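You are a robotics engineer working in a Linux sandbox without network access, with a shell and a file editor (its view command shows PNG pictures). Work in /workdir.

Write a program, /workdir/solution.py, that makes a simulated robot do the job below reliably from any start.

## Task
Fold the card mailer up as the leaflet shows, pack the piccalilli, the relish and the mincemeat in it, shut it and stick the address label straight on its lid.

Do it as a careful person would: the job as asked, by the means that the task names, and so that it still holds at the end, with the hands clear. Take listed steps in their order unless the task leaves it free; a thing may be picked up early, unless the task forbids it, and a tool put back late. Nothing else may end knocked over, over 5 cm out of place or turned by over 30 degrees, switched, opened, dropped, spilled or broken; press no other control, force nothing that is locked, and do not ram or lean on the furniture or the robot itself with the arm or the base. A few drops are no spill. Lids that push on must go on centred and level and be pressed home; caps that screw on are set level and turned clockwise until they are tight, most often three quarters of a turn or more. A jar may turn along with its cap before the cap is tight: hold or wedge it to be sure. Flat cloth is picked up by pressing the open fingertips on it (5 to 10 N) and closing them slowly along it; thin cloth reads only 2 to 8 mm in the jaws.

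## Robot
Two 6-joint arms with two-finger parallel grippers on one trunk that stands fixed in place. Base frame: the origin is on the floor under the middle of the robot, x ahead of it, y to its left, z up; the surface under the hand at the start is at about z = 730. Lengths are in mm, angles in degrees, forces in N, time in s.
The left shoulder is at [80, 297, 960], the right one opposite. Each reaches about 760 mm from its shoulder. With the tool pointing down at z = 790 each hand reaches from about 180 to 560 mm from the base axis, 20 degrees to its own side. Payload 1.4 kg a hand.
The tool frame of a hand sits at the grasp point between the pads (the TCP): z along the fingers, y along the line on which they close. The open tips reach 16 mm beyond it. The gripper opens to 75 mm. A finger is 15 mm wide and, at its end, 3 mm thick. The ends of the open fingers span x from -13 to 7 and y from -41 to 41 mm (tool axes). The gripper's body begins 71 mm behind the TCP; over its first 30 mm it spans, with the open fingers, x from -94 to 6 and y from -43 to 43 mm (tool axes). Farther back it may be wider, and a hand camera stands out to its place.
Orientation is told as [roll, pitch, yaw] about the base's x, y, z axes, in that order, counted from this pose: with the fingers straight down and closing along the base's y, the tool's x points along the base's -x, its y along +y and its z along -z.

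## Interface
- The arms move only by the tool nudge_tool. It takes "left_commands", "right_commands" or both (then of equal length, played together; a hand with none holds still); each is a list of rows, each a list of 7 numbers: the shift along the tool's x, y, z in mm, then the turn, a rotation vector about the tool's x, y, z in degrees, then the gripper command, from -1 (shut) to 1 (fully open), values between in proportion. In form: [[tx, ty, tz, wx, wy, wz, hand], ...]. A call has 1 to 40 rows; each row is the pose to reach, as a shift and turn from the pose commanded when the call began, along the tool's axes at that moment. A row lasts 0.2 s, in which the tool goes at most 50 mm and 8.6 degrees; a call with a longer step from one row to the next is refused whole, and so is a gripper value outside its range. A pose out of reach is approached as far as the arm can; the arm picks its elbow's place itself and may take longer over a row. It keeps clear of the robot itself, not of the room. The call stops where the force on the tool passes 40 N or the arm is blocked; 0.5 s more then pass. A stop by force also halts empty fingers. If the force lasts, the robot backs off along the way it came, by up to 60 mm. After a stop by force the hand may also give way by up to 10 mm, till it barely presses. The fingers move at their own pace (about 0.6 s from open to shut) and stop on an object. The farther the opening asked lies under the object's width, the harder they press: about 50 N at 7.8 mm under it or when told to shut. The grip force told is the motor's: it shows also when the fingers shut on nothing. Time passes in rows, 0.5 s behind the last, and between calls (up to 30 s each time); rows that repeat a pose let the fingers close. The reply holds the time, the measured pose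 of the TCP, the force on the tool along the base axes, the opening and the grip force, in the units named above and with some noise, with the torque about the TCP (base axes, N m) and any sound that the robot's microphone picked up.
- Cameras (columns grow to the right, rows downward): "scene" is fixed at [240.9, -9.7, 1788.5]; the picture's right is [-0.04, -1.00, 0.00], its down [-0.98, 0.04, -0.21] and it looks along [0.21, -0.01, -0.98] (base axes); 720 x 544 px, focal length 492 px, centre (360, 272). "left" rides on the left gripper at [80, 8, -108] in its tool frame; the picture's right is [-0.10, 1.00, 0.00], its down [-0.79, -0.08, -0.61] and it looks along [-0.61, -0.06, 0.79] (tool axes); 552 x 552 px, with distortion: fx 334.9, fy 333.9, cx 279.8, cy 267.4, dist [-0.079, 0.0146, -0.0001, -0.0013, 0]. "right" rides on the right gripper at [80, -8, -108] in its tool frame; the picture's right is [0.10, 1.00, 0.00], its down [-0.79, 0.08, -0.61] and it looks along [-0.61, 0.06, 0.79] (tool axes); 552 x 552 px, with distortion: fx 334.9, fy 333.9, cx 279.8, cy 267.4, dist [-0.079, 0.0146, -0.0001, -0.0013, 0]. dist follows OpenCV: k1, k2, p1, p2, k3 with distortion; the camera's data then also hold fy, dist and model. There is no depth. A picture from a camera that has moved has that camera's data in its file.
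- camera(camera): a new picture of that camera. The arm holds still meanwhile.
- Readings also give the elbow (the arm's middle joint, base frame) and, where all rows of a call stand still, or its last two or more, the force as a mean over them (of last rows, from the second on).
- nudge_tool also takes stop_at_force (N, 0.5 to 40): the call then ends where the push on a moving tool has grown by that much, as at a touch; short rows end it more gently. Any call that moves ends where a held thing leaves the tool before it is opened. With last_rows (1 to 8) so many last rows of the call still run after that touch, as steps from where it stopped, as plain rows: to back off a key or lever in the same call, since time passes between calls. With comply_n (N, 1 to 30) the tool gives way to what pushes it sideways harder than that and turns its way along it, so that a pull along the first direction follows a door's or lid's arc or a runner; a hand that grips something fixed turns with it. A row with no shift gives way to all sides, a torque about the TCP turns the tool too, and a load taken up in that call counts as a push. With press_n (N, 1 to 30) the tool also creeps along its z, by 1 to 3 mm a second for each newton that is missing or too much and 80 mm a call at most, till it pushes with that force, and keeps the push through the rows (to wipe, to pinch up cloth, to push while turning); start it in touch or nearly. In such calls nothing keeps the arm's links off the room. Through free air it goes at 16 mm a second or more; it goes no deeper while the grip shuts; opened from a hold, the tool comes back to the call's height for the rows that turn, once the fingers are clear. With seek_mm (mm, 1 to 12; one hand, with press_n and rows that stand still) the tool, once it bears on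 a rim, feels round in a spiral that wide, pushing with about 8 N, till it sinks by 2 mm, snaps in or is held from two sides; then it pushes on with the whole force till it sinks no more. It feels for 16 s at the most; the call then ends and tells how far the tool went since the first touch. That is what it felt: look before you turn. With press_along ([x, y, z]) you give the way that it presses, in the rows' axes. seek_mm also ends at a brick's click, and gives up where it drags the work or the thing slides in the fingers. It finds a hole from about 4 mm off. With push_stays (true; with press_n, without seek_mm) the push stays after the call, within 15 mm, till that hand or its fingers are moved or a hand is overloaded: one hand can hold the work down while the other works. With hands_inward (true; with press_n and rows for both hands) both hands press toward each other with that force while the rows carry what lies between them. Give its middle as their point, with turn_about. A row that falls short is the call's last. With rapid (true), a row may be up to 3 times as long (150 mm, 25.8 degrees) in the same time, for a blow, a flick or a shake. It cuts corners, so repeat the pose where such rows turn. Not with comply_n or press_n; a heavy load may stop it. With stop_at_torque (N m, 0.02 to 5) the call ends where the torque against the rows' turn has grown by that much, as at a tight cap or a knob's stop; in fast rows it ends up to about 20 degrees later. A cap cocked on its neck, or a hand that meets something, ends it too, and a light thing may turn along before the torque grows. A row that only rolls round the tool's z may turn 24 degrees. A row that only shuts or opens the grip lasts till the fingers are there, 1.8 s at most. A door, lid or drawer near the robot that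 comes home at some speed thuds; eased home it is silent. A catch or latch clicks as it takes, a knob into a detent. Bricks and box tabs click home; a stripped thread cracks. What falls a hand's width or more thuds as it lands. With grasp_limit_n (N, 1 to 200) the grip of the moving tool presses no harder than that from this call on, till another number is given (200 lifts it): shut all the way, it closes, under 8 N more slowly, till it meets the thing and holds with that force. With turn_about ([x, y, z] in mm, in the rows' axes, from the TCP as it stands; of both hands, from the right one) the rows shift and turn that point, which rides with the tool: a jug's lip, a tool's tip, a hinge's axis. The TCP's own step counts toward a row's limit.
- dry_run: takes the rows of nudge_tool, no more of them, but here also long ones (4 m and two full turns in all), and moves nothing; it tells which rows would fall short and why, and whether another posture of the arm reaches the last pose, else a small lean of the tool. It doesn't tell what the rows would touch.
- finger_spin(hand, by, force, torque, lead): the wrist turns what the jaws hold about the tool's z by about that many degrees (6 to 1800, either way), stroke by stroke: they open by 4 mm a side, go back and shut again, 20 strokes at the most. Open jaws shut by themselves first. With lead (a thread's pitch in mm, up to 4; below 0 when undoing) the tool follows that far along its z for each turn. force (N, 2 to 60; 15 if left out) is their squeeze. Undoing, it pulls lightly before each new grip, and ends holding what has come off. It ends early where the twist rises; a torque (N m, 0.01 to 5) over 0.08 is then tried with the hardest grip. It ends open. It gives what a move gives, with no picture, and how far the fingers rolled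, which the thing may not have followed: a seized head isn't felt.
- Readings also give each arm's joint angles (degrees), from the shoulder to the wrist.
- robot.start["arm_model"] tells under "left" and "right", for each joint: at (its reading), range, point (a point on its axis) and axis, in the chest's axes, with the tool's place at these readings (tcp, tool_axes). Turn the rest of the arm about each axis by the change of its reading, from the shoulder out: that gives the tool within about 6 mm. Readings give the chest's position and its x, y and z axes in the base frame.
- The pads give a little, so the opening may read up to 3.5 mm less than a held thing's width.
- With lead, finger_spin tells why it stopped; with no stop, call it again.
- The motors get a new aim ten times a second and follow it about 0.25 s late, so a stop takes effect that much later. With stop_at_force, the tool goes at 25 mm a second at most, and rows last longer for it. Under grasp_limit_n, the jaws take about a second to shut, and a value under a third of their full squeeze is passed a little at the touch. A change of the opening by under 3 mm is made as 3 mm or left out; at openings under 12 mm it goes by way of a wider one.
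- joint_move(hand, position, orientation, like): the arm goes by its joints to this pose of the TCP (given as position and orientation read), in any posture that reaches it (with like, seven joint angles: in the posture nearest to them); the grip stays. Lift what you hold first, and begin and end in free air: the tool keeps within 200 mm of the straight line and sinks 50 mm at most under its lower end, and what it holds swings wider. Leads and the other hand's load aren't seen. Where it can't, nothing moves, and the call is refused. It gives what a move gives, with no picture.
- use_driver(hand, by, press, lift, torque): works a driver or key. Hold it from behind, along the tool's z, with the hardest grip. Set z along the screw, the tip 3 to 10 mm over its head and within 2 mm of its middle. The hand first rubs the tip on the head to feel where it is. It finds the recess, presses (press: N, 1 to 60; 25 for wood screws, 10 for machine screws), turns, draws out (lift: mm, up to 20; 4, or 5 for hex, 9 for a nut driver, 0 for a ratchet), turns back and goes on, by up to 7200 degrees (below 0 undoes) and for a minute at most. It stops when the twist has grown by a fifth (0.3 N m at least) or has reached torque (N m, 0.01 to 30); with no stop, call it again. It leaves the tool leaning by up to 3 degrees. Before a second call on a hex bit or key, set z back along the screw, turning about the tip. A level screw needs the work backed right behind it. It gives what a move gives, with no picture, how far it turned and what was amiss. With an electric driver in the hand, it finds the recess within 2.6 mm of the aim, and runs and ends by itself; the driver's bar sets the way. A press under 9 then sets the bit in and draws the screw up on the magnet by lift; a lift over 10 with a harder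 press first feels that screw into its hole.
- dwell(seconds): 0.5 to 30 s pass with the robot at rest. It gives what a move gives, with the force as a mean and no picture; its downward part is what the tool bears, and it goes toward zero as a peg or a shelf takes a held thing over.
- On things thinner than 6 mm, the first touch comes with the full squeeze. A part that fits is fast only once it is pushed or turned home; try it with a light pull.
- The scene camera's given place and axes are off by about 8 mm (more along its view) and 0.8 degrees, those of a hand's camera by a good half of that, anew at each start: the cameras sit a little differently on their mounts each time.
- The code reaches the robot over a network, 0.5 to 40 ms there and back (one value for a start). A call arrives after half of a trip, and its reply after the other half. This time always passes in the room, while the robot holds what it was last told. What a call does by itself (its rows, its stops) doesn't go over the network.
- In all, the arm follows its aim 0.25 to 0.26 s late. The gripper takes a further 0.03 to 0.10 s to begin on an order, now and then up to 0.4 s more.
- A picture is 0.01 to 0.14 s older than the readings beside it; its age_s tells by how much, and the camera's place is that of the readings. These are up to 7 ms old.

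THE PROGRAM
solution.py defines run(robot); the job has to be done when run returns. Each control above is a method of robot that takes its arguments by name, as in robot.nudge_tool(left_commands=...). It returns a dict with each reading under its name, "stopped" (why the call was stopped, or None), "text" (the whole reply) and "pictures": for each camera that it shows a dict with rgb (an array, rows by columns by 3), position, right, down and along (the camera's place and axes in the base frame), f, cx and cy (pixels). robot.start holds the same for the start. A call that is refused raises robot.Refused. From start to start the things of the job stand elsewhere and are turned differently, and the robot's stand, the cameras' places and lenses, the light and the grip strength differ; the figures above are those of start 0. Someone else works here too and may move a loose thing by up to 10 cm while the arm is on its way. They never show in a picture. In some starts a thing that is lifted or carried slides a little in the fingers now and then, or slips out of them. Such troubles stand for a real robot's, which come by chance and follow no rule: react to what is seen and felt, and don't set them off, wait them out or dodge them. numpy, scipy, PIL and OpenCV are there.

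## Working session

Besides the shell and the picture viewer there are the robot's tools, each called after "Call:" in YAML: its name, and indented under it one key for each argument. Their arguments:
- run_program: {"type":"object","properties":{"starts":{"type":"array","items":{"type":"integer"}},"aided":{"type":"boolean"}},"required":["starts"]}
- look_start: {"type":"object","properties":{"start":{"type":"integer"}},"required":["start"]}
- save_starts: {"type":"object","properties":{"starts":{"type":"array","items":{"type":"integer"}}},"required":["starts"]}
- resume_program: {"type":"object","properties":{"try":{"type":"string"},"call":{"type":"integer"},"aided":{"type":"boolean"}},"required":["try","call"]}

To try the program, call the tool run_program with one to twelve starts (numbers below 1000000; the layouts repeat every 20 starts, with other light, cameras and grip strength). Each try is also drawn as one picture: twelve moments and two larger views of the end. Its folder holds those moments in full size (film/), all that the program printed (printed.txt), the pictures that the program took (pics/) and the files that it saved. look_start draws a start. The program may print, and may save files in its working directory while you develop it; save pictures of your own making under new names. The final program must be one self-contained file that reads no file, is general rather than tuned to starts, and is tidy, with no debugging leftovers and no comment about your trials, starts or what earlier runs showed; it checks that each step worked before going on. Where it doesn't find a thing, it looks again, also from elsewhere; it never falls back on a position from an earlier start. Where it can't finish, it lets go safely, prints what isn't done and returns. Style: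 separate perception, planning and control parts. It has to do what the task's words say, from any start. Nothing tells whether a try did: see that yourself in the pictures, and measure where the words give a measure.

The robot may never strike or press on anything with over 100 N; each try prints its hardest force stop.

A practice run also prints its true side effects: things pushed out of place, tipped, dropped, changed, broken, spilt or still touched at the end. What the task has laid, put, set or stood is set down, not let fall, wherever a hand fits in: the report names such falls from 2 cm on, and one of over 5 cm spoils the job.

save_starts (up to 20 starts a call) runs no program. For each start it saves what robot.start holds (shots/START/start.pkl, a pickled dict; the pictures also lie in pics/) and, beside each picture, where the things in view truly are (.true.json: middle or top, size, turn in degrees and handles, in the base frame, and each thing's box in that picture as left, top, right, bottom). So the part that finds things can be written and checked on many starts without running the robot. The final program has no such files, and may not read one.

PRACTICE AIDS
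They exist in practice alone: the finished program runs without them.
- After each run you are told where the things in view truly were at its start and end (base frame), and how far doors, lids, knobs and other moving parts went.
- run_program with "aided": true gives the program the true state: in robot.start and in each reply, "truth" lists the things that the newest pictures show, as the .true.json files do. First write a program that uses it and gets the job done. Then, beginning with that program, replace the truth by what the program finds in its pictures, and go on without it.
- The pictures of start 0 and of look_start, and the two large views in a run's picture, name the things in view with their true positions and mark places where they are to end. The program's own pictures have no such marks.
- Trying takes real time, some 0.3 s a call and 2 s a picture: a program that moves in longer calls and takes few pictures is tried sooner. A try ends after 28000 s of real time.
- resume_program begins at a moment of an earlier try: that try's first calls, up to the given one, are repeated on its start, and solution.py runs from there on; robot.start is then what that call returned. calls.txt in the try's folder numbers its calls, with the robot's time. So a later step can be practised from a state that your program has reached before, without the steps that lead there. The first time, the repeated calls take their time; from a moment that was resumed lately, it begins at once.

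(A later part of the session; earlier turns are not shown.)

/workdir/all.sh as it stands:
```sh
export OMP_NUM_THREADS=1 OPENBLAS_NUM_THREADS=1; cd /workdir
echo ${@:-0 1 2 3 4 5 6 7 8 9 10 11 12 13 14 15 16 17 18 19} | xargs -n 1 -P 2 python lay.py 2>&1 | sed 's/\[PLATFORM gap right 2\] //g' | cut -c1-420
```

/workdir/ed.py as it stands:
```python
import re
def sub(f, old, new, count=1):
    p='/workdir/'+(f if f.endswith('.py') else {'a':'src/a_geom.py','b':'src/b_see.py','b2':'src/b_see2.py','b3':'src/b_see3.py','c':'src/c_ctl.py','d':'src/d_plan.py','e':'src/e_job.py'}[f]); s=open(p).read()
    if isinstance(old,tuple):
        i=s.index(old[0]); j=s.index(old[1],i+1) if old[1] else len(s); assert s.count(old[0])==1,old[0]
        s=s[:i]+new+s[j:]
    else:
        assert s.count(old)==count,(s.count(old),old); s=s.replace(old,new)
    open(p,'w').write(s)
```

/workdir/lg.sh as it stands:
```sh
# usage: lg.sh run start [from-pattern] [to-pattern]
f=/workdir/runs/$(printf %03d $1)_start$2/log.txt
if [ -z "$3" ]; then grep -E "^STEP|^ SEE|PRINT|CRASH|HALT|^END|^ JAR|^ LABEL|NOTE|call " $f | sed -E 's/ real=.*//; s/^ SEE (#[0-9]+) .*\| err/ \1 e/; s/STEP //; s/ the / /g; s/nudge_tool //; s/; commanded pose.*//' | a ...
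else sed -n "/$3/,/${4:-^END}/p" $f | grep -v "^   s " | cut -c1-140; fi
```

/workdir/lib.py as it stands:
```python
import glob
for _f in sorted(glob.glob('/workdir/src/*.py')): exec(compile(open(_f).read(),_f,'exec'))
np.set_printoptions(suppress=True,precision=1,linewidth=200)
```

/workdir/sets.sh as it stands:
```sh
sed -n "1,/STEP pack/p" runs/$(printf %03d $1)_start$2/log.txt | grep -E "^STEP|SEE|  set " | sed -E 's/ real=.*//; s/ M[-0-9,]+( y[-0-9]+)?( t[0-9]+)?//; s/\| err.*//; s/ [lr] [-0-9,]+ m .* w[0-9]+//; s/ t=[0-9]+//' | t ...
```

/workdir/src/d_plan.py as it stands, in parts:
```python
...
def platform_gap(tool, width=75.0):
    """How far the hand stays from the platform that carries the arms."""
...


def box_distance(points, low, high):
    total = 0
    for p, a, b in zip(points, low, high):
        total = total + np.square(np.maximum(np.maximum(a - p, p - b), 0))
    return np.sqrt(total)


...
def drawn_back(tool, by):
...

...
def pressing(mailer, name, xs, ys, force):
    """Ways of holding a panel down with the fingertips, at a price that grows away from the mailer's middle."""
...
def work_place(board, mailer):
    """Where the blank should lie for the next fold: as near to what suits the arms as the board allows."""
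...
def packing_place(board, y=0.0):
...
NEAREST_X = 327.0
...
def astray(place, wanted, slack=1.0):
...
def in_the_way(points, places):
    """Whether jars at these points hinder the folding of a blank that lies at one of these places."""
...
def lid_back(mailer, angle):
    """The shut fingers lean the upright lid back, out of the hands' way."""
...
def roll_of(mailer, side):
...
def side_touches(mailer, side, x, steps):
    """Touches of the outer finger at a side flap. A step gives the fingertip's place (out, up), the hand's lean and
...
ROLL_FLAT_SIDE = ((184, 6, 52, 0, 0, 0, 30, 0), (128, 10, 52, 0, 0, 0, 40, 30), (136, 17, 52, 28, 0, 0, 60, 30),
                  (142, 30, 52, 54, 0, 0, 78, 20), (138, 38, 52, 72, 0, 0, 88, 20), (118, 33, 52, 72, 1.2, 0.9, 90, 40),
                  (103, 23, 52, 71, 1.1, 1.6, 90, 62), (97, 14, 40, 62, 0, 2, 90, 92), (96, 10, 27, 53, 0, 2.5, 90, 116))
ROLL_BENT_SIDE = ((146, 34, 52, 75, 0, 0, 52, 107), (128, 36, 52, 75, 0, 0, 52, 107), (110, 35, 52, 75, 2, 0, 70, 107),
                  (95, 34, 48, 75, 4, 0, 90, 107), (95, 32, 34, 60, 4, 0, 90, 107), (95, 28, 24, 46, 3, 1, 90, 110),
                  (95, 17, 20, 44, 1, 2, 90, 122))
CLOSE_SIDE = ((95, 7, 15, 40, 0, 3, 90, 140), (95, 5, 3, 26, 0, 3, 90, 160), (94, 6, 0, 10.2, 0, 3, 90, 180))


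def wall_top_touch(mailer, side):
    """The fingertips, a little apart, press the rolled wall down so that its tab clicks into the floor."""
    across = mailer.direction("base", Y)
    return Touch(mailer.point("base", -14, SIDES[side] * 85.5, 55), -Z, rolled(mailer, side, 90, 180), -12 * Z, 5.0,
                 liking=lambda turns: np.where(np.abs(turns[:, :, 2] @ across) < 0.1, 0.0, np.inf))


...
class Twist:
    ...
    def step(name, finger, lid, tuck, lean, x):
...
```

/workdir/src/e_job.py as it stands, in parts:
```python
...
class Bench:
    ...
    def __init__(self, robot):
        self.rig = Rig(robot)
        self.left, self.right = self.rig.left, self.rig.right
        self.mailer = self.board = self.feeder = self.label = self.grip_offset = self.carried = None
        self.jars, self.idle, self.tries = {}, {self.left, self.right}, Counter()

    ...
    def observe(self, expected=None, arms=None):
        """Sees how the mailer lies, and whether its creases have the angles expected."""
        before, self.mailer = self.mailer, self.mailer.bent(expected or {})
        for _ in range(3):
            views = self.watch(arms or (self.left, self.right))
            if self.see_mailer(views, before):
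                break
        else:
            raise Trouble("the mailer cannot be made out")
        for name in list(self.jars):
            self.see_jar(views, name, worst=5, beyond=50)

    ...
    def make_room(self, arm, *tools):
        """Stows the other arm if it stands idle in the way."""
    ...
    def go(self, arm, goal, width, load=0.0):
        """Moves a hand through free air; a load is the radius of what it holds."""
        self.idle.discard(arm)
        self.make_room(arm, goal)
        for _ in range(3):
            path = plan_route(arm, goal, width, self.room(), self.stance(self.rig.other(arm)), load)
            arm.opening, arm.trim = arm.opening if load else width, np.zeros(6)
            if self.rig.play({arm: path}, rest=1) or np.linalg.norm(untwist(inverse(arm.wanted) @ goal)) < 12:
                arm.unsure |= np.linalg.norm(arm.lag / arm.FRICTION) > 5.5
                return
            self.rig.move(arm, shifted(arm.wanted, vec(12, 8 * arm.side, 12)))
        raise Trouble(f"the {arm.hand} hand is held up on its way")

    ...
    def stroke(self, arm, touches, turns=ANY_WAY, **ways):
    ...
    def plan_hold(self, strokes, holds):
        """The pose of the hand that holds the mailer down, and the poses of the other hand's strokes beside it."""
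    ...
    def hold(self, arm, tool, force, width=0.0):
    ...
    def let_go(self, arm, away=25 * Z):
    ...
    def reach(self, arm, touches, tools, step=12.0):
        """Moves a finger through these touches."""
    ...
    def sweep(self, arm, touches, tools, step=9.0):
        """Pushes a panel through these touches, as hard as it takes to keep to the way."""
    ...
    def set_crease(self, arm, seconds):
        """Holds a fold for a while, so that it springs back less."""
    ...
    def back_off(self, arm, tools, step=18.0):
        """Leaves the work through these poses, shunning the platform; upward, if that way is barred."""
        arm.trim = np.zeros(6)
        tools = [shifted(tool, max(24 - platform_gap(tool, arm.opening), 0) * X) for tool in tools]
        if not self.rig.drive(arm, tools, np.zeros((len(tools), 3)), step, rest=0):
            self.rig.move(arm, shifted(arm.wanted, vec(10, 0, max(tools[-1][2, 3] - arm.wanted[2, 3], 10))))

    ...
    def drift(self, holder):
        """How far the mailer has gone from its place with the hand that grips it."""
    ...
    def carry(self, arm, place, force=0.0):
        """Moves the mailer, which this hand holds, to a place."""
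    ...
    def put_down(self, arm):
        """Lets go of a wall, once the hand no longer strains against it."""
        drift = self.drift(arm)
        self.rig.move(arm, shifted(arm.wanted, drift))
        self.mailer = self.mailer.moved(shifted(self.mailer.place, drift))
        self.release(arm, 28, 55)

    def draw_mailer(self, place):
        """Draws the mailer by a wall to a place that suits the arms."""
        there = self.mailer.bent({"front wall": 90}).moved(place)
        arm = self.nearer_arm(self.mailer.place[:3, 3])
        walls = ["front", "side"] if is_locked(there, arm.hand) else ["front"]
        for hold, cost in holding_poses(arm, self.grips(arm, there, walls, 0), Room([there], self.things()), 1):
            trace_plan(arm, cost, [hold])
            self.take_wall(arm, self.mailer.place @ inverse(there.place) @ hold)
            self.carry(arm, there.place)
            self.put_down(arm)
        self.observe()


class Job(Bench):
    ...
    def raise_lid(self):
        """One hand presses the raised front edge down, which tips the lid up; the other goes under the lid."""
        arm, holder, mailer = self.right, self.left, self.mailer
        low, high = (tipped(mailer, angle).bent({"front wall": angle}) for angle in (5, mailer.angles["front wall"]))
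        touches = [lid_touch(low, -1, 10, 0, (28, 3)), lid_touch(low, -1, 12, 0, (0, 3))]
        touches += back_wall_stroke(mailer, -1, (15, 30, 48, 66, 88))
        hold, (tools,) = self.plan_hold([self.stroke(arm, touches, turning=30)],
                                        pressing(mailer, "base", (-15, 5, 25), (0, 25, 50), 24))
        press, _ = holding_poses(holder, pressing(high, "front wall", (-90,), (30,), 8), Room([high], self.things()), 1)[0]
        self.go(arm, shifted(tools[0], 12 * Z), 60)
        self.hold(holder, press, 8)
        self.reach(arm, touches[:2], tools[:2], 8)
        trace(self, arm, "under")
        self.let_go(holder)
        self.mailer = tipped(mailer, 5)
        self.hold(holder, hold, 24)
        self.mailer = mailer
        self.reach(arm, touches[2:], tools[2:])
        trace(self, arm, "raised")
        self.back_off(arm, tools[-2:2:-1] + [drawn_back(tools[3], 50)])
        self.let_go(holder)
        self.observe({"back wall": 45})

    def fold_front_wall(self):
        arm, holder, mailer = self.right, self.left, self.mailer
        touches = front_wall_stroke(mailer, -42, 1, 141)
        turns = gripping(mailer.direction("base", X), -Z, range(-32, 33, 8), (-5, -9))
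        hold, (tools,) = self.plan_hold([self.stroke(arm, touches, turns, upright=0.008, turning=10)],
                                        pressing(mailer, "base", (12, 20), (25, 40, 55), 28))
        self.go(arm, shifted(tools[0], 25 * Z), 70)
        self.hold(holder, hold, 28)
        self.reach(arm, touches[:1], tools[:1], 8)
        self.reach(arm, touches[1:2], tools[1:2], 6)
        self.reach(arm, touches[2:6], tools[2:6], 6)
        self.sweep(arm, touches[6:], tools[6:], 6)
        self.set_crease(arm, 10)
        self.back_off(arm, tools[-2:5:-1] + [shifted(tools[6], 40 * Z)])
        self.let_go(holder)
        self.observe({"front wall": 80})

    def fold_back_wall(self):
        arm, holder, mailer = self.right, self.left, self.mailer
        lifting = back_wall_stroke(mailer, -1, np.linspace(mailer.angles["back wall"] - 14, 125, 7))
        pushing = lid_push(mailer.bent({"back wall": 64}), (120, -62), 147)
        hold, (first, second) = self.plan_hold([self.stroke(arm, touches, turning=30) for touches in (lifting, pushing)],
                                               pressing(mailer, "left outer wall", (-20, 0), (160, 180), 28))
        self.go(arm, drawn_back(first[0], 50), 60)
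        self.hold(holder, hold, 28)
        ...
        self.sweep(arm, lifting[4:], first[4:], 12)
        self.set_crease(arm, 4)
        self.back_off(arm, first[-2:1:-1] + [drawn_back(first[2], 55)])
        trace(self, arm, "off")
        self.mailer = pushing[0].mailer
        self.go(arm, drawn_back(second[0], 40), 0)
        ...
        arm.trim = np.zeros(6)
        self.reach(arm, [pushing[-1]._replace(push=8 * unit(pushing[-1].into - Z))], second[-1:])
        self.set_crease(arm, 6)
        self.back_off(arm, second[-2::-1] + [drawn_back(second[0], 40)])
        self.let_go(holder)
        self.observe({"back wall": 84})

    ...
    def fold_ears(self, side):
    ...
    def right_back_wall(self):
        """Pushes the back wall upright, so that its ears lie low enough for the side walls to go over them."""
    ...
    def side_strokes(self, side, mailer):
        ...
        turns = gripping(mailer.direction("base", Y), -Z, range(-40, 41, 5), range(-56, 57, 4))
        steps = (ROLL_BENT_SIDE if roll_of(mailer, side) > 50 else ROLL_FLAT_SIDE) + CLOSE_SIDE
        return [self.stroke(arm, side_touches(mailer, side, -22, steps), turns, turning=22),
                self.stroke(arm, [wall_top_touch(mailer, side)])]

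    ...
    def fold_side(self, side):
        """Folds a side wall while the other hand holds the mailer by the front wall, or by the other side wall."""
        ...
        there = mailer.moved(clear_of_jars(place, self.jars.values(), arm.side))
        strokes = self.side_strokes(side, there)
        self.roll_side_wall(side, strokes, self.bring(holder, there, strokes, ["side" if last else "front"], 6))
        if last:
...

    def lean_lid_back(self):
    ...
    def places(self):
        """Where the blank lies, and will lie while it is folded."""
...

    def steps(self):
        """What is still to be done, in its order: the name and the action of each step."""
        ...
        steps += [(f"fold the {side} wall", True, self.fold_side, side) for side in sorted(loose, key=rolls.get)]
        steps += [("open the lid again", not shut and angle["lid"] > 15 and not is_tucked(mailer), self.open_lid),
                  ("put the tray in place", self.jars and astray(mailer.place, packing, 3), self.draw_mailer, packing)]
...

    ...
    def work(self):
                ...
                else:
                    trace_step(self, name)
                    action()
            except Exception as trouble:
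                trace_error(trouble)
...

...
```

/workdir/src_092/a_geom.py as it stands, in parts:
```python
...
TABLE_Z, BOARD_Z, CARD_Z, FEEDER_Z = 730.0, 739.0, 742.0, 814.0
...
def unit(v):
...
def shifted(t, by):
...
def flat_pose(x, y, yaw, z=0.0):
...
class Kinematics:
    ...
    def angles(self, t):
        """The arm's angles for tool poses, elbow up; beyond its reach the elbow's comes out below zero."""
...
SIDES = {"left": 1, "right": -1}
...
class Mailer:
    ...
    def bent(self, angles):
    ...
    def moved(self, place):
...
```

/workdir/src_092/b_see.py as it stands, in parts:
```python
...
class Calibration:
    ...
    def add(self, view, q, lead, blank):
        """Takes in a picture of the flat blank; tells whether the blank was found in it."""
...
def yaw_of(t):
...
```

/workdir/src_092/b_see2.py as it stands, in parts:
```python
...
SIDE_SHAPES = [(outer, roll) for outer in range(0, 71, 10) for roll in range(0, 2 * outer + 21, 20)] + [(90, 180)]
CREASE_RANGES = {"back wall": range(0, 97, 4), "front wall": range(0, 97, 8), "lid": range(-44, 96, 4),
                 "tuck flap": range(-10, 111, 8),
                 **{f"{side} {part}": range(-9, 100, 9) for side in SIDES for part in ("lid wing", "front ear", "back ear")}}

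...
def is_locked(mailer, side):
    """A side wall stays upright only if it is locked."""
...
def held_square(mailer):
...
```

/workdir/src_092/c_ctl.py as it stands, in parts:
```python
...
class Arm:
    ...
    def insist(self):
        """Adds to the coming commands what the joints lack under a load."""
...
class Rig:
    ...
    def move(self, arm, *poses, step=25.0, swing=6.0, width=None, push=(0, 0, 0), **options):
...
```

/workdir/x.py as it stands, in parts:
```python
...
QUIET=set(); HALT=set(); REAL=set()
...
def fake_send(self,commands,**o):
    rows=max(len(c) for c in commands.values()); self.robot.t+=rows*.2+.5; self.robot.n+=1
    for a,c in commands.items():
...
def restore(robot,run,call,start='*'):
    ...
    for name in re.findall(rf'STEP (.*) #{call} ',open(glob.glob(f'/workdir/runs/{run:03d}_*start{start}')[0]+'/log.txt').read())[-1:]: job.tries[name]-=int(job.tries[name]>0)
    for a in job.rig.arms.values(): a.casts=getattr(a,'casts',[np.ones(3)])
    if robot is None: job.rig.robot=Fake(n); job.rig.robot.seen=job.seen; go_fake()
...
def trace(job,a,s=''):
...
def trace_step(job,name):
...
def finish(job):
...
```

```bash
cd /workdir && cat > t.py <<'EOF'
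from ed import sub
sub('d','''def box_distance(points, low, high):''','''def off_platform(tool, width, gap):
    return shifted(tool, max(gap - platform_gap(tool, width), 0) * X)


def box_distance(points, low, high):''')
sub('e','''[shifted(tool, max(24 - platform_gap(tool, arm.opening), 0) * X) for tool in tools]''','''[off_platform(tool, arm.opening, 24) for tool in tools]''')
sub('e','''        self.idle.discard(arm)
        self.make_room(arm, goal)''','''        goal = off_platform(goal, width, 18)
        self.idle.discard(arm)
        self.make_room(arm, goal)''')
sub('e','''        before, self.mailer = self.mailer, self.mailer.bent(expected or {})
''','''        before = self.mailer.moved(flat_pose(*self.mailer.place[:2, 3], yaw_of(self.mailer.place), CARD_Z))
        self.mailer = before.bent(expected or {})
''')
sub('e','''        drift = self.drift(arm)
        self.rig.move(arm, shifted(arm.wanted, drift))''','''        drift, arm.trim = self.drift(arm), np.zeros(6)
        self.rig.move(arm, shifted(arm.wanted, drift))''')
sub('e','''            self.carry(arm, there.place)
            self.put_down(arm)''','''            self.carry(arm, there.place)
            arm.insist()
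            self.carry(arm, there.place)
            self.put_down(arm)''')
sub('e','''(120, -62), 147)''','''(120, -62), min(151 + 3 * self.tries["fold the back wall"], 160))''')
sub('e','''        self.reach(arm, [pushing[-1]._replace(push=8 * unit(pushing[-1].into - Z))], second[-1:])
        self.set_crease(arm, 6)
''','''        for force in range(6, 23, 2):
            self.reach(arm, [pushing[-1]._replace(push=force * unit(pushing[-1].into - Z))], second[-1:])
            trace(self, arm, "deep")
            if arm.miss @ pushing[-1].into > -1:
                break
        self.set_crease(arm, 4)
''')
sub('e','''        self.let_go(holder)
        self.observe({"back wall": 84})

    def open_ears''','''        self.let_go(holder)
        self.observe({"back wall": 90, "left back ear": -18, "right back ear": -18})

    def open_ears''')
sub('e','''        self.set_crease(arm, 10)
        self.back_off(arm, [tools[0], drawn_back(tools[0], 40)], 6)
        self.let_go(holder)
        self.observe({"back wall": 84})''','''        self.set_crease(arm, 4)
        self.back_off(arm, [tools[0], drawn_back(tools[0], 40)], 6)
        self.let_go(holder)
        self.observe({"back wall": 89})''')
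sub('b2','''CREASE_RANGES = {"back wall": range(0, 97, 4), "front wall": range(0, 97, 8), "lid": range(-44, 96, 4),
                 "tuck flap": range(-10, 111, 8),
                 **{f"{side} {part}": range(-9, 100, 9) for side in SIDES for part in ("lid wing", "front ear", "back ear")}}''','''CREASE_RANGES = {"back wall": range(0, 101, 4), "front wall": range(0, 97, 8), "lid": range(-44, 96, 4),
                 "tuck flap": range(-10, 111, 8),
                 **{f"{side} {part}": range(least, 100, 9) for side in SIDES
                    for part, least in (("lid wing", -9), ("front ear", -9), ("back ear", -45))}}''')
sub('d','''CLOSE_SIDE = (''','''ASTRIDE_SIDE = ((101, 30, 0, 28, 0, 0, 90, 180), (101, 8, 0, 28, 0, 0, 90, 180))
CLOSE_SIDE = (''')
sub('d','''def wall_top_touch(mailer, side):''','''def side_steps(mailer, side):
    if is_locked(mailer, side):
        return ASTRIDE_SIDE + CLOSE_SIDE[-1:]
    return (ROLL_BENT_SIDE if roll_of(mailer, side) > 50 else ROLL_FLAT_SIDE) + CLOSE_SIDE


def wall_top_touch(mailer, side):''')
sub('e','''        steps = (ROLL_BENT_SIDE if roll_of(mailer, side) > 50 else ROLL_FLAT_SIDE) + CLOSE_SIDE
        return [self.stroke(arm, side_touches(mailer, side, -22, steps), turns, turning=22),''','''        return [self.stroke(arm, side_touches(mailer, side, -22, side_steps(mailer, side)), turns, turning=22),''')
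sub('e','''        strokes = self.side_strokes(side, there)
''','''        strokes, self.last_roll = self.side_strokes(side, there), (side, self.rig.clicks)
''')
sub('e','''self.grip_offset = self.carried = None''','''self.grip_offset = self.carried = self.last_roll = None''')
sub('e',('    def steps(self):','        steps += [("open the lid again"'),'''    def wall_steps(self):
        """The steps that raise the front and back walls."""
        mailer, tries, place = self.mailer, self.tries, work_place(self.board, self.mailer)
        front, back = mailer.angles["front wall"], mailer.angles["back wall"]
        deeper = tries["fold the back wall"] < 3 and not tries["fold the right ears"]
        steps = [(f"move the {name} aside", back < 25 and in_the_way(jar[:3, 3], self.places()), self.move_aside, name)
                 for name, jar in self.jars.items()]
        return steps + [
            ("push the blank", front < 6 and mailer.place[0, 3] < NEAREST_X, self.push_blank),
            ("raise the front edge", front < 6, self.raise_front_edge),
            ("raise the lid", back < 25, self.raise_lid),
            ("fold the front wall", front < (62 if back < 62 else 50), self.fold_front_wall),
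            ("draw the blank", back < 62 and astray(mailer.place, place, 1 + tries["draw the blank"] / 3), self.draw_mailer, place),
            ("fold the back wall", back < (86 if deeper else 58), self.fold_back_wall)]

    def side_steps(self):
        """The steps that close the tray's sides. A rolled wall whose tab has not clicked is pressed home again."""
        mailer, back = self.mailer, self.mailer.angles["back wall"]
        rolls = {side: self.tries[f"fold the {side} wall"] for side in ("right", "left")}
        loose = [side for side in rolls if not is_locked(mailer, side)]
        silent = [side for side in rolls if side not in loose and self.last_roll == (side, self.rig.clicks) and rolls[side] < 4]
        righted = self.tries["right the back wall"] > sum(rolls.values())
        upright_lid = len(loose) < 2 and not silent and abs(mailer.angles["lid"]) <= 15
        steps = [(f"fold the {side} ears", self.open_ears(side), self.fold_ears, side) for side in loose]
        steps += [("right the back wall", back < 76 if righted else back < 87 or silent and loose, self.right_back_wall),
                  ("lean the lid back", upright_lid and self.jars, self.lean_lid_back)]
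        return steps + [(f"fold the {side} wall", True, self.fold_side, side) for side in silent + sorted(loose, key=rolls.get)]

    def steps(self):
        """What is still to be done, in its order: the name and the action of each step."""
        mailer, angle, packing = self.mailer, self.mailer.angles, packing_place(self.board)
        shut = angle["lid"] > 82
        steps = self.wall_steps() + self.side_steps()
''')
sub('d','def side_steps(','def roll_steps(')
sub('e','-22, side_steps(mailer, side))','-22, roll_steps(mailer, side))')
sub('x.py','''    for a in job.rig.arms.values(): a.casts''','''    job.last_roll=getattr(job,'last_roll',None)
    for a in job.rig.arms.values(): a.casts''')
EOF
python t.py; sh all.sh 0 5 7 11 12 15 2>&1 | tail -30
```

```text
L 5 pb:0 rfe:rl:34 ffw:17 db:0 fbw:50 fre:41 fle:47 frw:39 rbw:9 rbw:9 frw:37 rbw:8 frw:37 rbw:8 frw:37 llb:13 flw:19 flw:12 flw:12 flw:12 pp:5 pr:3 pm:2 flw:6 frw:9 ftf:8 sl:25 slo:[NOTE label [-3.  3.  0.  0.  0.  0.]] sim 1463 calls 610 cpu 45
L 0 rfe:rl:34 ffw:16 db:0 fbw:50 fre:46 fle:41 frw:35 rbw:8 rbw:8 frw:36 rbw:8 frw:36 rbw:8 frw:36 llb:13 flw:22 flw:12 flw:12 flw:12 pp:3 pr:3 pm:42 4 pm:2 flw:6 frw:9 ftf:8 sl:25 slo:[NOTE label [-3.  3.  0.  0.  0.  0.]] sim 1457 calls 617 cpu 47
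L 7 rfe:rl:33 ffw:16 db:0 fbw:50 fre:45 fle:41 frw:36 rbw:8 rbw:8 frw:37 rbw:8 frw:37 rbw:8 frw:37 llb:13 flw:19 flw:12 flw:12 flw:12 pp:3 pr:3 pm:2 flw:6 frw:9 ftf:8 sl:25 slo:[NOTE label [-3.  3.  0.  0.  0.  0.]] sim 1435 calls 605 cpu 44
L 11 rfe:rl:37 ffw:16 db:0 fbw:50 fre:41 fle:41 frw:36 rbw:11 rbw:11 frw:32 rbw:8 frw:32 rbw:8 frw:32 llb:13 flw:26 flw:12 flw:12 flw:12 pp:3 pr:3 pm:21 flw:6 frw:9 ftf:8 sl:25 slo:[NOTE label [-3.  3.  0.  0.  0.  0.]] sim 1413 calls 604 cpu 42
L 12 mpa:0 mra:0 rfe:rl:40 ffw:16 db:0 fbw:53 fre:39 fle:49 frw:35 rbw:9 rbw:9 frw:38 rbw:9 frw:38 rbw:9 frw:38 llb:12 flw:26 flw:12 flw:12 flw:12 pp:3 pr:3 pm:192 15 pm:2 flw:6 frw:9 ftf:8 sl:25 slo:[NOTE label [-3.  3.  0.  0.  0.  0.]] sim 1496 calls 640 cpu 43
L 15 mpa:0 rfe:rl:36 ffw:16 db:0 fbw:50 fre:46 fle:41 frw:36 rbw:8 rbw:8 frw:37 rbw:8 frw:37 rbw:8 frw:37 llb:13 flw:22 flw:12 flw:12 flw:12 pp:3 pr:3 pm:2 flw:6 frw:9 ftf:8 sl:25 slo:[NOTE label [-3.  3.  0.  0.  0.  0.]] sim 1452 calls 617 cpu 44
```

```bash
cd /workdir && cat > t.py <<'EOF'
from ed import sub
sub('e','''righted = self.tries["right the back wall"] > sum(rolls.values())''','''righted = self.last_step == "right the back wall"''')
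sub('e','''self.carried = self.last_roll = None''','''self.carried = None
        self.last_step = self.last_roll = None''')
sub('e','''                    trace_step(self, name)
                    action()''','''                    trace_step(self, name)
                    self.last_step = name
                    action()''')
sub('x.py',"job.last_roll=getattr(job,'last_roll',None)","job.last_roll=getattr(job,'last_roll',None); job.last_step=getattr(job,'last_step',None)")
sub('x.py',"self.robot.t+=rows*.2+.5; self.robot.n+=1","self.robot.t+=rows*.2+.5; self.robot.n+=1; self.clicks+=1")
EOF
python t.py; cat > solution.py <<'EOF'
import sys; sys.path.insert(0,'/workdir')
from x import *
def run(robot):
    job=restore(robot,94,119,307)
    HALT.add('pack the piccalilli'); HALT.add(('*',3)); finish(job)
EOF
```

```text
(no output)
```

Call:
resume_program:
  try: "094_start307"
  call: 119
  aided: true

```text
start 307: the program ran to its end; ended at 597 s after 114 calls; force stops 3, the hardest at 50 N; side effects: none; picture: runs/097_start307/film.png
truly, at the start (base frame, mm): card mailer middle [357.0, 18.0, 740.0], turned -90.0 degrees; piccalilli middle [330.0, 373.0, 758.0], turned 3.0 degrees; card mailer inside top [361.0, 18.0, 742.0], turned -90.0 degrees; relish middle [448.0, 358.0, 758.0], turned -90.0 degrees; mincemeat middle [534.0, 308.0, 758.0], turned -75.0 degrees; address label middle [474.0, -317.0, 814.0], turned -90.0 degrees; label feeder middle [526.0, -317.0, 776.0], turned -90.0 degrees; card mailer right inner wall middle [358.0, -159.0, 740.0], turned to -0.0 degrees (shut 90.0, open 0.0); card mailer right wall top middle [358.0, -130.0, 740.0], turned to -0.0 degrees (shut 90.0, open 0.0); card mailer right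 outer wall middle [358.0, -100.0, 740.0], turned to 0.0 degrees (shut 90.0, open 0.0); card mailer right front ear middle [281.0, -92.0, 740.0], turned to -0.0 degrees (shut 90.0, open 0.0); card mailer right back ear middle [434.0, -92.0, 740.0], turned to 0.0 degrees (shut 90.0, open 0.0); card mailer right lid wing middle [513.0, -80.0, 740.0], turned to 0.0 degrees (shut 90.0, open 0.0)
truly, at the end (base frame, mm): card mailer middle [375.0, 52.0, 740.0], turned -71.0 degrees; piccalilli middle [330.0, 373.0, 758.0], turned 3.0 degrees; card mailer inside top [379.0, 53.0, 742.0], turned -71.0 degrees; relish middle [448.0, 358.0, 758.0], turned -90.0 degrees; mincemeat middle [534.0, 308.0, 758.0], turned -75.0 degrees; address label middle [474.0, -317.0, 814.0], turned -90.0 degrees; card mailer left lid wing middle [408.0, 158.0, 845.0], turned to 58.6 degrees (shut 90.0, open 0.0); card mailer tuck flap middle [471.0, 84.0, 909.0], turned to 0.7 degrees (shut 90.0, open 0.0); card mailer right lid wing middle [483.0, -16.0, 840.0], turned to 1.1 degrees (shut 90.0, open 0.0); card mailer right front ear middle [366.0, -45.0, 772.0], turned to 86.7 degrees (shut 90.0, open 0.0); card mailer lid middle [451.0, 78.0, 839.0], turned to -0.7 degrees (shut 90.0, open 0.0); card mailer left back ear middle [382.0, 147.0, 771.0], turned to 89.6 degrees (shut 90.0, open 0.0); card mailer left front ear middle [306.0, 129.0, 772.0], turned to 71.5 degrees (shut 90.0, open 0.0); card mailer right back ear middle [442.0, -26.0, 770.0], turned to 68.3 degrees (shut 90.0, open 0.0); card mailer left inner wall middle [319.0, 219.0, 741.0], turned to 0.2 degrees (shut 90.0, open 0.0); card mailer left wall top middle [328.0, 192.0, 741.0], turned to -0.3 degrees (shut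 90.0, open 0.0)
truly, parts that move: card mailer right inner wall turns from 90 (shut) to 0 (open) degrees: -0 at the start, -0 to -0 on the way, -0 at the end; card mailer right wall top turns from 90 (shut) to 0 (open) degrees: -0 at the start, -0 to 1 on the way, 0.9 at the end; card mailer right outer wall turns from 90 (shut) to 0 (open) degrees: 0 at the start, -0.1 to 0.2 on the way, 0 at the end; card mailer right front ear turns from 90 (shut) to 0 (open) degrees: -0 at the start, -1.1 to 150 on the way, 86.7 at the end; card mailer right back ear turns from 90 (shut) to 0 (open) degrees: 0 at the start, -75 to 131.3 on the way, 68.3 at the end; card mailer right lid wing turns from 90 (shut) to 0 (open) degrees: 0 at the start, -0.3 to 5.5 on the way, 1.1 at the end; card mailer left front ear turns from 90 (shut) to 0 (open) degrees: -1.1 at the start, -1.1 to 155.6 on the way, 71.5 at the end; card mailer left lid wing turns from 90 (shut) to 0 (open) degrees: 0 at the start, 0 to 106.2 on the way, 58.6 at the end
```

```bash
cd /workdir && grep deep runs/097*/log.txt; sh sets.sh 97 307; python sw.py 97; sh lg.sh 97 307
```

```text
  deep t=354 r 3,-63,41 m 11,-1,8 F -3,1,-10 w0 bw=141 lbe=-6 lid=11 rbe=-6
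  deep t=355 r 1,-63,38 m 9,-1,6 F -3,0,-10 w0 bw=143 lbe=-12 rbe=-12
  deep t=356 r 0,-63,37 m 9,-1,4 F -3,0,-11 w0 bw=144 lbe=-17 lid=10 rbe=-17
  deep t=357 r -1,-63,36 m 8,-1,3 F -4,0,-13 w0 bw=146 lbe=-20 rbe=-20
  deep t=358 r -2,-63,34 m 6,-1,1 F -4,0,-14 w0 bw=147 lbe=-24 lid=11 rbe=-24
  deep t=358 r -2,-63,33 m 6,-1,0 F -4,0,-16 w0 bw=149 fw=80 lbe=-28 lid=9 rbe=-28
  deep t=359 r -3,-62,33 m 6,0,0 F -5,0,-17 w0 bw=150 lbe=-30 lid=8 rbe=-30
  deep t=360 r -3,-62,32 m 5,0,-1 F -5,0,-19 w0 bw=151 fw=78 lbe=-35 lid=7 rbe=-35
  deep t=361 r -4,-62,30 m 4,0,-3 F -5,0,-20 w0 bw=152 fw=71 lbe=-41 rbe=-41

 fold the back wall #119 set set bw=162 fw=48 lid=3 rbe=-75 SEE #154 bw=97 fw=65 lbe=-40 lid=2 rbe=-40 
 fold the right ears #154 set set fw=75 rfe=11 SEE #185 bw=96 fw=69 lbe=-40 rfe=12 
 fold the right ears #185 set rfe=150 set bw=87 fw=57 rbe=131 rfe=118 SEE #208 bw=87 fw=65 rbe=68 rfe=87 
 fold the left ears #208 set lfe=156 set bw=62 lbe=158 llw=73 SEE #233 bw=74 fw=69 lbe=90 lfe=72 llw=59 rbe=68 rfe=87 
 fold the right ears #233 

fold back wall #119 t=303 #154 e -1,0,-1 
fold right ears #154 t=386
   call 169 stopped in row 3 (right hand): force on tool passed its limit at 50 N (the readings are from after stop)
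   call 173 stopped in row 4 (right hand): force on tool passed its limit at 48 N (the readings are from after stop) #185 e -1,0,0 rbe~-3
fold right ears #185 t=465
   call 202 dwell stopped (left hand): force on tool passed its limit at 40 N (the readings are from after stop)
 NOTE agreement 0.73 #208 e 1,-2,0 low~-2 rbe~87 rwt~6 rin~4
fold left ears #208 t=530 #233 e -1,1,-1 rwt~0
fold right ears #233 t=597
HALT
END #233 t=597
```

```bash
cd /workdir && sed -n '/STEP fold the right ears/,$p' runs/097_start307/log.txt | cut -c1-130 | sed -E 's/ t=[0-9]+//; s/ M[-0-9,]+//' | head -44; grep -A1 "STEP fold the .* ears" runs/094_start30[478]/log.txt | grep plan | cut -c30-
```

```text
STEP fold the right ears #154 real=132 cpu=8
   plan l 60 |-90/30/-60 |-60/22/80 -60/45/60 |-80/32/140 -60/32/80
  hold l -24,28,3 m -4,3,-1 F 1,-1,-18 w0 bw=97 fw=65 lbe=-40 lid=2
   s r -52,-93,5 m -21,-15,-19 F 1,3,3 w44 fw=76 rbe=-40 rfe=30
   s r -58,-76,7 m -19,-10,-14 F 2,4,3 w44 bw=96 rfe=16
  set r -57,-74,8 m -18,-8,-13 F 3,5,4 w44 y-89
  off r -45,-100,72 m 3,8,7 F 0,0,-3 w44 y-86 bw=95
   s r 53,-123,32 m 18,-52,9 F 5,22,-24 w43 bw=104 rbe=9
   call 169 nudge_tool stopped in row 3 (right hand): the force on the tool passed its limit at 50 N (the readings are from after 
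   call 173 nudge_tool stopped in row 4 (right hand): the force on the tool passed its limit at 48 N (the readings are from after 
   s r 52,-65,20 m 9,-3,1 F 0,1,0 w44 y-77 bw=97 rbe=-3 rfe=12
  set r 46,-59,22 m 3,4,3 F -1,0,0 w44 fw=75 rfe=11
  off r 27,-99,71 m 2,5,2 F -1,-2,1 w44 fw=71 rfe=12
 SEE #185 y-78 t0 bw=96 fw=69 lbe=-40 rfe=12 | err -1,0,0 rbe~-3
STEP fold the right ears #185 real=260 cpu=17
   plan l 40 |-90/30/-60 |-40/22/60 -60/32/80 |-100/45/120 -60/32/100
  hold l -24,29,4 m -4,3,0 F 1,-1,-18 w0 y-78 bw=96 fw=69
   s r -34,-83,17 m -2,-7,-6 F -1,2,0 w44 fw=74 rfe=123
   s r -36,-62,25 m 3,4,4 F -1,0,2 w44 fw=66 rfe=148
  set r -38,-60,25 m 1,5,4 F -1,-1,1 w44 rfe=150
  off r -40,-107,66 m 5,2,0 F -1,-2,2 w44 fw=67 rfe=87
   s r 53,-100,17 m 24,-25,-5 F -2,7,-4 w44 y-75 bw=94 rbe=48 rlw=2
   s r 58,-79,11 m 17,-14,-8 F -4,9,1 w44 y-70 bw=93 rbe=96 rlw=6
   call 202 dwell stopped (left hand): the force on the tool passed its limit at 40 N (the readings are from after the stop); the 
  set r 49,-60,23 m 5,3,4 F -4,7,2 w44 y-69 bw=87 fw=57 rbe=131 rfe=118
  off r 49,-136,62 m 26,-28,-8 F -5,4,9 w44 y-68 fw=65 rbe=68 rfe=87
 NOTE agreement 0.73
 SEE #208 y-68 t0 bw=87 fw=65 rbe=68 rfe=87 | err 1,-2,0 low~-2 rbe~87 rwt~6 rin~4
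STEP fold the left ears #208 real=352 cpu=26
   plan r 60 |30/30/60 |80/12/-80 20/22/-40 |100/32/-120 80/22/-40
  hold r -24,-25,3 m -4,-1,-1 F 0,0,-16 w0 
   s l -34,83,21 m -5,6,-2 F 0,-2,-1 w44 fw=74 lfe=117
   s l -39,72,19 m -2,5,-2 F 0,-2,-1 w44 fw=73 lfe=151
  set l -38,60,23 m 3,-5,1 F 0,-2,0 w44 lfe=156
  off l -38,92,70 m 6,-5,2 F -1,1,1 w44 lfe=90
   s l 27,86,15 m -12,10,-8 F 2,-2,-1 w44 y-70 bw=83 lbe=105 lfe=89
   s l 45,68,16 m -1,5,-3 F 3,-3,0 w44 bw=75 lbe=149 llw=106
  set l 50,56,24 m 8,-4,5 F 2,-2,-2 w44 bw=62 lbe=158 llw=73
  off l 33,94,74 m 7,0,3 F -1,0,0 w44 bw=74 fw=69 lbe=90 lfe=71 llw=58
 SEE #233 y-71 t0 bw=74 fw=69 lbe=90 lfe=72 llw=59 rbe=68 rfe=87 | err -1,1,-1 rwt~0
STEP fold the right ears #233 real=457 cpu=35
HALT
END #233 real=457 ['fold the right ears'] y-71 t0 bw=74 fw=69 lbe=90 lfe=72 llw=59 rbe=68 rfe=87 [('330,373,758'
plan l 38 |-0/20/-30 |-60/22/0 -60/22/40 |-100/45/120 -80/32/80
plan r 42 |-60/20/30 |60/22/-80 60/22/-100 |100/32/-100 80/22/-100
plan l 35 |-90/20/-60 |-60/22/0 -60/32/60 |-0/22/140 -60/32/80
plan r 39 |120/20/60 |60/12/-20 40/22/-60 |100/45/-120 80/22/-100
plan l 38 |60/20/-30 |-80/22/80 -80/22/100 |-40/32/120 -80/22/80
plan r 37 |-60/20/30 |80/22/-80 60/22/-100 |100/45/-120 80/22/-100
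```

```bash
cd /workdir && grep -B2 "force on the tool" runs/094_start*/log.txt | cut -c1-150; cat > t.py <<'EOF'
from x import *
import sys
for bw,lid,ear in ((84,0,-5),(76,0,-20),(76,-14,-20),(76,-28,-20),(76,-28,-35)):
    job=restore(None,97,154,307); QUIET.add('plan')
    job.mailer=job.mailer.bent({'back wall':bw,'lid':lid,'front wall':72,'left back ear':ear,'right back ear':ear})
    print(bw,lid,ear)
    job.fold_ears('right'); job.fold_ears('left'); job.right_back_wall(); job.fold_side('right')
EOF
OMP_NUM_THREADS=1 python t.py | tr '\n' ' ' | sed 's/ \([78][46] \)/\n\1/g'
```

```text
runs/094_start304/log.txt-STEP raise the front edge #107 t=241 real=254 cpu=12
runs/094_start304/log.txt-  pinched t=264 r -37,35,1 m 0,0,1 F 0,0,-27 w66 M340,-75,740
runs/094_start304/log.txt:   call 115 nudge_tool stopped in row 16 (right hand): the force on the tool passed its limit at 40 N (the readings are from
--
runs/094_start310/log.txt-   s t=1259 r -47,-21,78 m -6,0,6 F 11,5,-11 w36 bw=87 fw=91 lid=66 tf=94
runs/094_start310/log.txt-   s t=1260 r -44,-21,78 m 1,-1,20 F 23,14,-27 w36 bw=84 fw=92 lid=71 tf=91
runs/094_start310/log.txt:   call 583 nudge_tool stopped in row 3 (right hand): the force on the tool passed its limit at 42 N (the readings are from 
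84 0 -5    plan l 39    plan r 35    plan l 11    plan l 33
76 0 -20    plan l 39    plan r 33    plan l 14    plan l 33
76 -14 -20    plan l 39    plan r 33    plan l 49    plan l 25
76 -28 -20    plan l 33    plan r 34    plan l 337    plan l 23    ARMS right -11 226
76 -28 -35    plan l 41    plan r 39    plan l 337    plan l 23    ARMS right -11 226 
```

```bash
cd /workdir && cat > t.py <<'EOF'
from ed import sub
sub('e','''        for force in range(6, 23, 2):''','''        for force in (8, 11, 14, *range(16, 24)):''')
sub('e','''            if arm.miss @ pushing[-1].into > -1:
                break
        self.set_crease(arm, 4)
''','''            if arm.miss @ pushing[-1].into > 0:
                break
''')
sub('e',('    def lean_lid_back(self):','    # ------------------------------------------------------------------ the jars'),'''    def lean_back(self, angle, expected):
        """Pushes the upright lid back, out of the hands' way. The back wall leans with it unless a side wall holds it."""
        arm, holder, touches = self.right, self.left, lid_back(self.mailer, angle)
        spots = ("base", (-22, -8), (20, 45)) if held_square(self.mailer) else ("left outer wall", (-20, 0), (160, 180))
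        hold, (tools,) = self.plan_hold([self.stroke(arm, touches)], pressing(self.mailer, *spots, 14))
        self.hold(holder, hold, 14)
        self.go(arm, drawn_back(tools[0], 30), 0)
        self.sweep(arm, touches, tools)
        self.set_crease(arm, 2)
        self.back_off(arm, tools[-2:0:-1])
        self.let_go(holder)
        self.observe(expected)

''')
sub('e','''        steps = [(f"fold the {side} ears", self.open_ears(side), self.fold_ears, side) for side in loose]
''','''        crowded = back > 85 and not self.tries["fold the right ears"] and self.tries["lean the back wall"] < 3
        steps = [("lean the back wall", crowded, self.lean_back, -36, {"back wall": 76})]
        steps += [(f"fold the {side} ears", self.open_ears(side), self.fold_ears, side) for side in loose]
''')
sub('e','''upright_lid and self.jars, self.lean_lid_back)''','''upright_lid and self.jars, self.lean_back, -60, {"lid": -28})''')
sub('e','''tries["fold the back wall"] < 3 and not tries["fold the right ears"]''','''tries["fold the back wall"] < 3 and not (tries["lean the back wall"] or tries["fold the right ears"])''')
EOF
python t.py
```

```text
(no output)
```

Call:
resume_program:
  try: "094_start307"
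  call: 119
  aided: true

```text
start 307: the program ran to its end; ended at 833 s after 236 calls; force stops 0; side effects: none; picture: runs/098_start307/film.png
truly, at the start (base frame, mm): card mailer middle [357.0, 18.0, 740.0], turned -90.0 degrees; piccalilli middle [330.0, 373.0, 758.0], turned 3.0 degrees; card mailer inside top [361.0, 18.0, 742.0], turned -90.0 degrees; relish middle [448.0, 358.0, 758.0], turned -90.0 degrees; mincemeat middle [534.0, 308.0, 758.0], turned -75.0 degrees; address label middle [474.0, -317.0, 814.0], turned -90.0 degrees; label feeder middle [526.0, -317.0, 776.0], turned -90.0 degrees; card mailer right inner wall middle [358.0, -159.0, 740.0], turned to -0.0 degrees (shut 90.0, open 0.0); card mailer right wall top middle [358.0, -130.0, 740.0], turned to -0.0 degrees (shut 90.0, open 0.0); card mailer right outer wall middle [358.0, -100.0, 740.0], turned to 0.0 degrees (shut 90.0, open 0.0); card mailer right front ear middle [281.0, -92.0, 740.0], turned to -0.0 degrees (shut 90.0, open 0.0); card mailer right back ear middle [434.0, -92.0, 740.0], turned to 0.0 degrees (shut 90.0, open 0.0); card mailer right lid wing middle [513.0, -80.0, 740.0], turned to 0.0 degrees (shut 90.0, open 0.0)
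truly, at the end (base frame, mm): card mailer middle [377.0, 9.0, 740.0], turned -89.0 degrees; piccalilli middle [330.0, 373.0, 758.0], turned 3.0 degrees; card mailer inside top [381.0, 9.0, 742.0], turned -89.0 degrees; relish middle [448.0, 358.0, 758.0], turned -90.0 degrees; mincemeat middle [534.0, 308.0, 758.0], turned -75.0 degrees; address label middle [474.0, -317.0, 814.0], turned -90.0 degrees; card mailer left lid wing middle [448.0, 108.0, 840.0], turned to -0.0 degrees (shut 90.0, open 0.0); card mailer right lid wing middle [450.0, -89.0, 840.0], turned to -0.1 degrees (shut 90.0, open 0.0); card mailer tuck flap middle [478.0, 10.0, 906.0], turned to -1.4 degrees (shut 90.0, open 0.0); card mailer left wall top middle [376.0, 97.0, 794.0], turned to 89.9 degrees (shut 90.0, open 0.0); card mailer right wall top middle [378.0, -79.0, 794.0], turned to 81.4 degrees (shut 90.0, open 0.0); card mailer lid middle [449.0, 10.0, 840.0], turned to -21.9 degrees (shut 90.0, open 0.0); card mailer left outer wall middle [376.0, 100.0, 767.0], turned to 89.5 degrees (shut 90.0, open 0.0); card mailer left inner wall middle [376.0, 93.0, 768.0], turned to 89.3 degrees (shut 90.0, open 0.0); card mailer right inner wall middle [378.0, -75.0, 769.0], turned to 97.7 degrees (shut 90.0, open 0.0); card mailer right outer wall middle [378.0, -82.0, 767.0], turned to 89.5 degrees (shut 90.0, open 0.0)
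truly, parts that move: card mailer right inner wall turns from 90 (shut) to 0 (open) degrees: -0 at the start, -0 to 109.4 on the way, 97.7 at the end; card mailer right wall top turns from 90 (shut) to 0 (open) degrees: -0 at the start, -0.1 to 97.3 on the way, 81.4 at the end; card mailer right outer wall turns from 90 (shut) to 0 (open) degrees: 0 at the start, 0 to 90.5 on the way, 89.5 at the end; card mailer right front ear turns from 90 (shut) to 0 (open) degrees: -0 at the start, -1.1 to 157.1 on the way, 89.4 at the end; card mailer right back ear turns from 90 (shut) to 0 (open) degrees: 0 at the start, -39.8 to 155.2 on the way, 89.4 at the end; card mailer right lid wing turns from 90 (shut) to 0 (open) degrees: 0 at the start, -0.1 to 0 on the way, -0.1 at the end; card mailer left front ear turns from 90 (shut) to 0 (open) degrees: -1.1 at the start, -1.1 to 160.1 on the way, 89.4 at the end; card mailer left lid wing turns from 90 (shut) to 0 (open) degrees: 0 at the start, 0 to 0 on the way, -0 at the end
```

```bash
cd /workdir && grep deep runs/098*/log.txt; sh sets.sh 98 307; python sw.py 98; sh lg.sh 98 307; grep plan runs/098*/log.txt
```

```text
  deep t=354 r 3,-63,40 m 12,-2,8 F -3,1,-11 w0 bw=141 lbe=-6 lid=12 rbe=-6
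  deep t=355 r 1,-63,37 m 9,-1,5 F -4,0,-13 w0 bw=144 lbe=-14 rbe=-14
  deep t=356 r 0,-63,35 m 8,-1,3 F -4,0,-15 w0 bw=146 lbe=-19 rbe=-19
  deep t=357 r -2,-63,34 m 7,-1,1 F -4,0,-16 w0 bw=148 lbe=-24 lid=11 rbe=-24
  deep t=358 r -2,-63,33 m 6,-1,0 F -5,0,-17 w0 bw=149 fw=80 lbe=-28 lid=9 rbe=-28
  deep t=358 r -2,-63,33 m 6,-1,0 F -5,0,-17 w0 bw=150 lbe=-31 lid=8 rbe=-31
  deep t=359 r -3,-63,32 m 5,-1,-1 F -5,0,-18 w0 fw=78 lbe=-35 lid=7 rbe=-35
  deep t=360 r -4,-63,31 m 4,-1,-2 F -5,0,-18 w0 bw=152 fw=74 lbe=-40 lid=6 rbe=-40

 fold the back wall #119 set SEE #151 bw=89 fw=72 lbe=-19 lid=2 rbe=-19 
 lean the back wall #151 set SEE #168 bw=70 fw=72 lbe=-19 rbe=-18 
 fold the right ears #168 set set rbe=155 SEE #191 bw=72 fw=67 lbe=-19 rbe=88 rfe=91 
 fold the left ears #191 set lfe=160 set SEE #214 bw=71 fw=65 lbe=90 lfe=74 rbe=88 rfe=91 
 right the back wall #214 set lid=4 SEE #229 bw=87 fw=65 lbe=90 lfe=74 rbe=88 rfe=91 
 fold the right wall #229 SEE #266 bw=89 fw=90 lfe=74 rbe=89 rfe=89 rin=97 row=90 rwt=82 
 lean the lid back #266 set bw=82 lid=-44 SEE #283 bw=88 fw=88 lfe=74 lid=-23 rbe=89 rfe=89 rin=97 row=90 rwt=82 tf=-2 
 fold the left wall #283 SEE #326 lin=106 low=90 lwt=70 lid=-22 rin=97 row=90 rwt=82 tf=-2 
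 fold the left wall #326 SEE #355 lin=89 low=90 lwt=90 lid=-22 rin=98 row=90 rwt=81 
 pack the piccalilli #355 
098/307 r bw85 be88 fe91 | -102,21 38/13 e90 | -95,11 81/12 e90 | -91,10 92/23 e94 | sq 71/109 click 1
098/307 l bw88 be90 fe74 | 106,21 39/13 e90 | 98,12 81/12 e90 | 94,10 99/14 e90 | sq 70/110 click None
098/307 l bw89 be90 fe89 | sq 70/111 click 2

fold back wall #119 t=303 #151 e -1,0,-1 
lean back wall #151 t=380 #168 e -2,0,0 
fold right ears #168 t=416 #191 e 0,1,0 
fold left ears #191 t=481 #214 e -2,0,0 
right back wall #214 t=544 #229 e -1,1,0 
fold right wall #229 t=586
   call 250 heard: click
   call 251 right hand out of reach, approached as far as arm can: row 1 (row 1: arm can't take that pose from this posture; short by 0.0 mm and 3.0 d
lean lid back #266 t=652 #283 e -3,1,-1 rwt~90 rin~90
fold left wall #283 t=687 #326 e -3,0,-1 lfe~90 lwt~90 lin~90 rwt~90 rin~90
fold left wall #326 t=774
   call 340 heard: click #355 e -2,0,-1 rwt~90 rin~90
pack piccalilli #355 t=833
HALT
END #355 t=833
   plan l 37 |-0/10/-150 |20/45/80 80/45/60 |-20/58/100 20/0/0
   plan l 2 |60/0/0 |140/22/0 140/0/0
   plan l 42 |60/20/-60 |-60/12/20 -20/12/60 |-20/22/140 -60/22/60
   plan r 33 |-60/10/30 |60/32/-80 80/32/-100 |100/45/-120 80/22/-100
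   plan l 18 |-120/20/-30 |-20/58/100 -20/32/120
   plan l 27 |-90/32/-90 |-5/53/77 0/20/0 |-40/12/0
   plan l 12 |-120/20/-60 |-0/45/40 -0/12/80
   plan r 46 |0/8/0 |2/52/-84 0/25/0 |60/0/0
   plan r 13 |0/8/0 |0/15/0 0/15/0 |60/0/0
```

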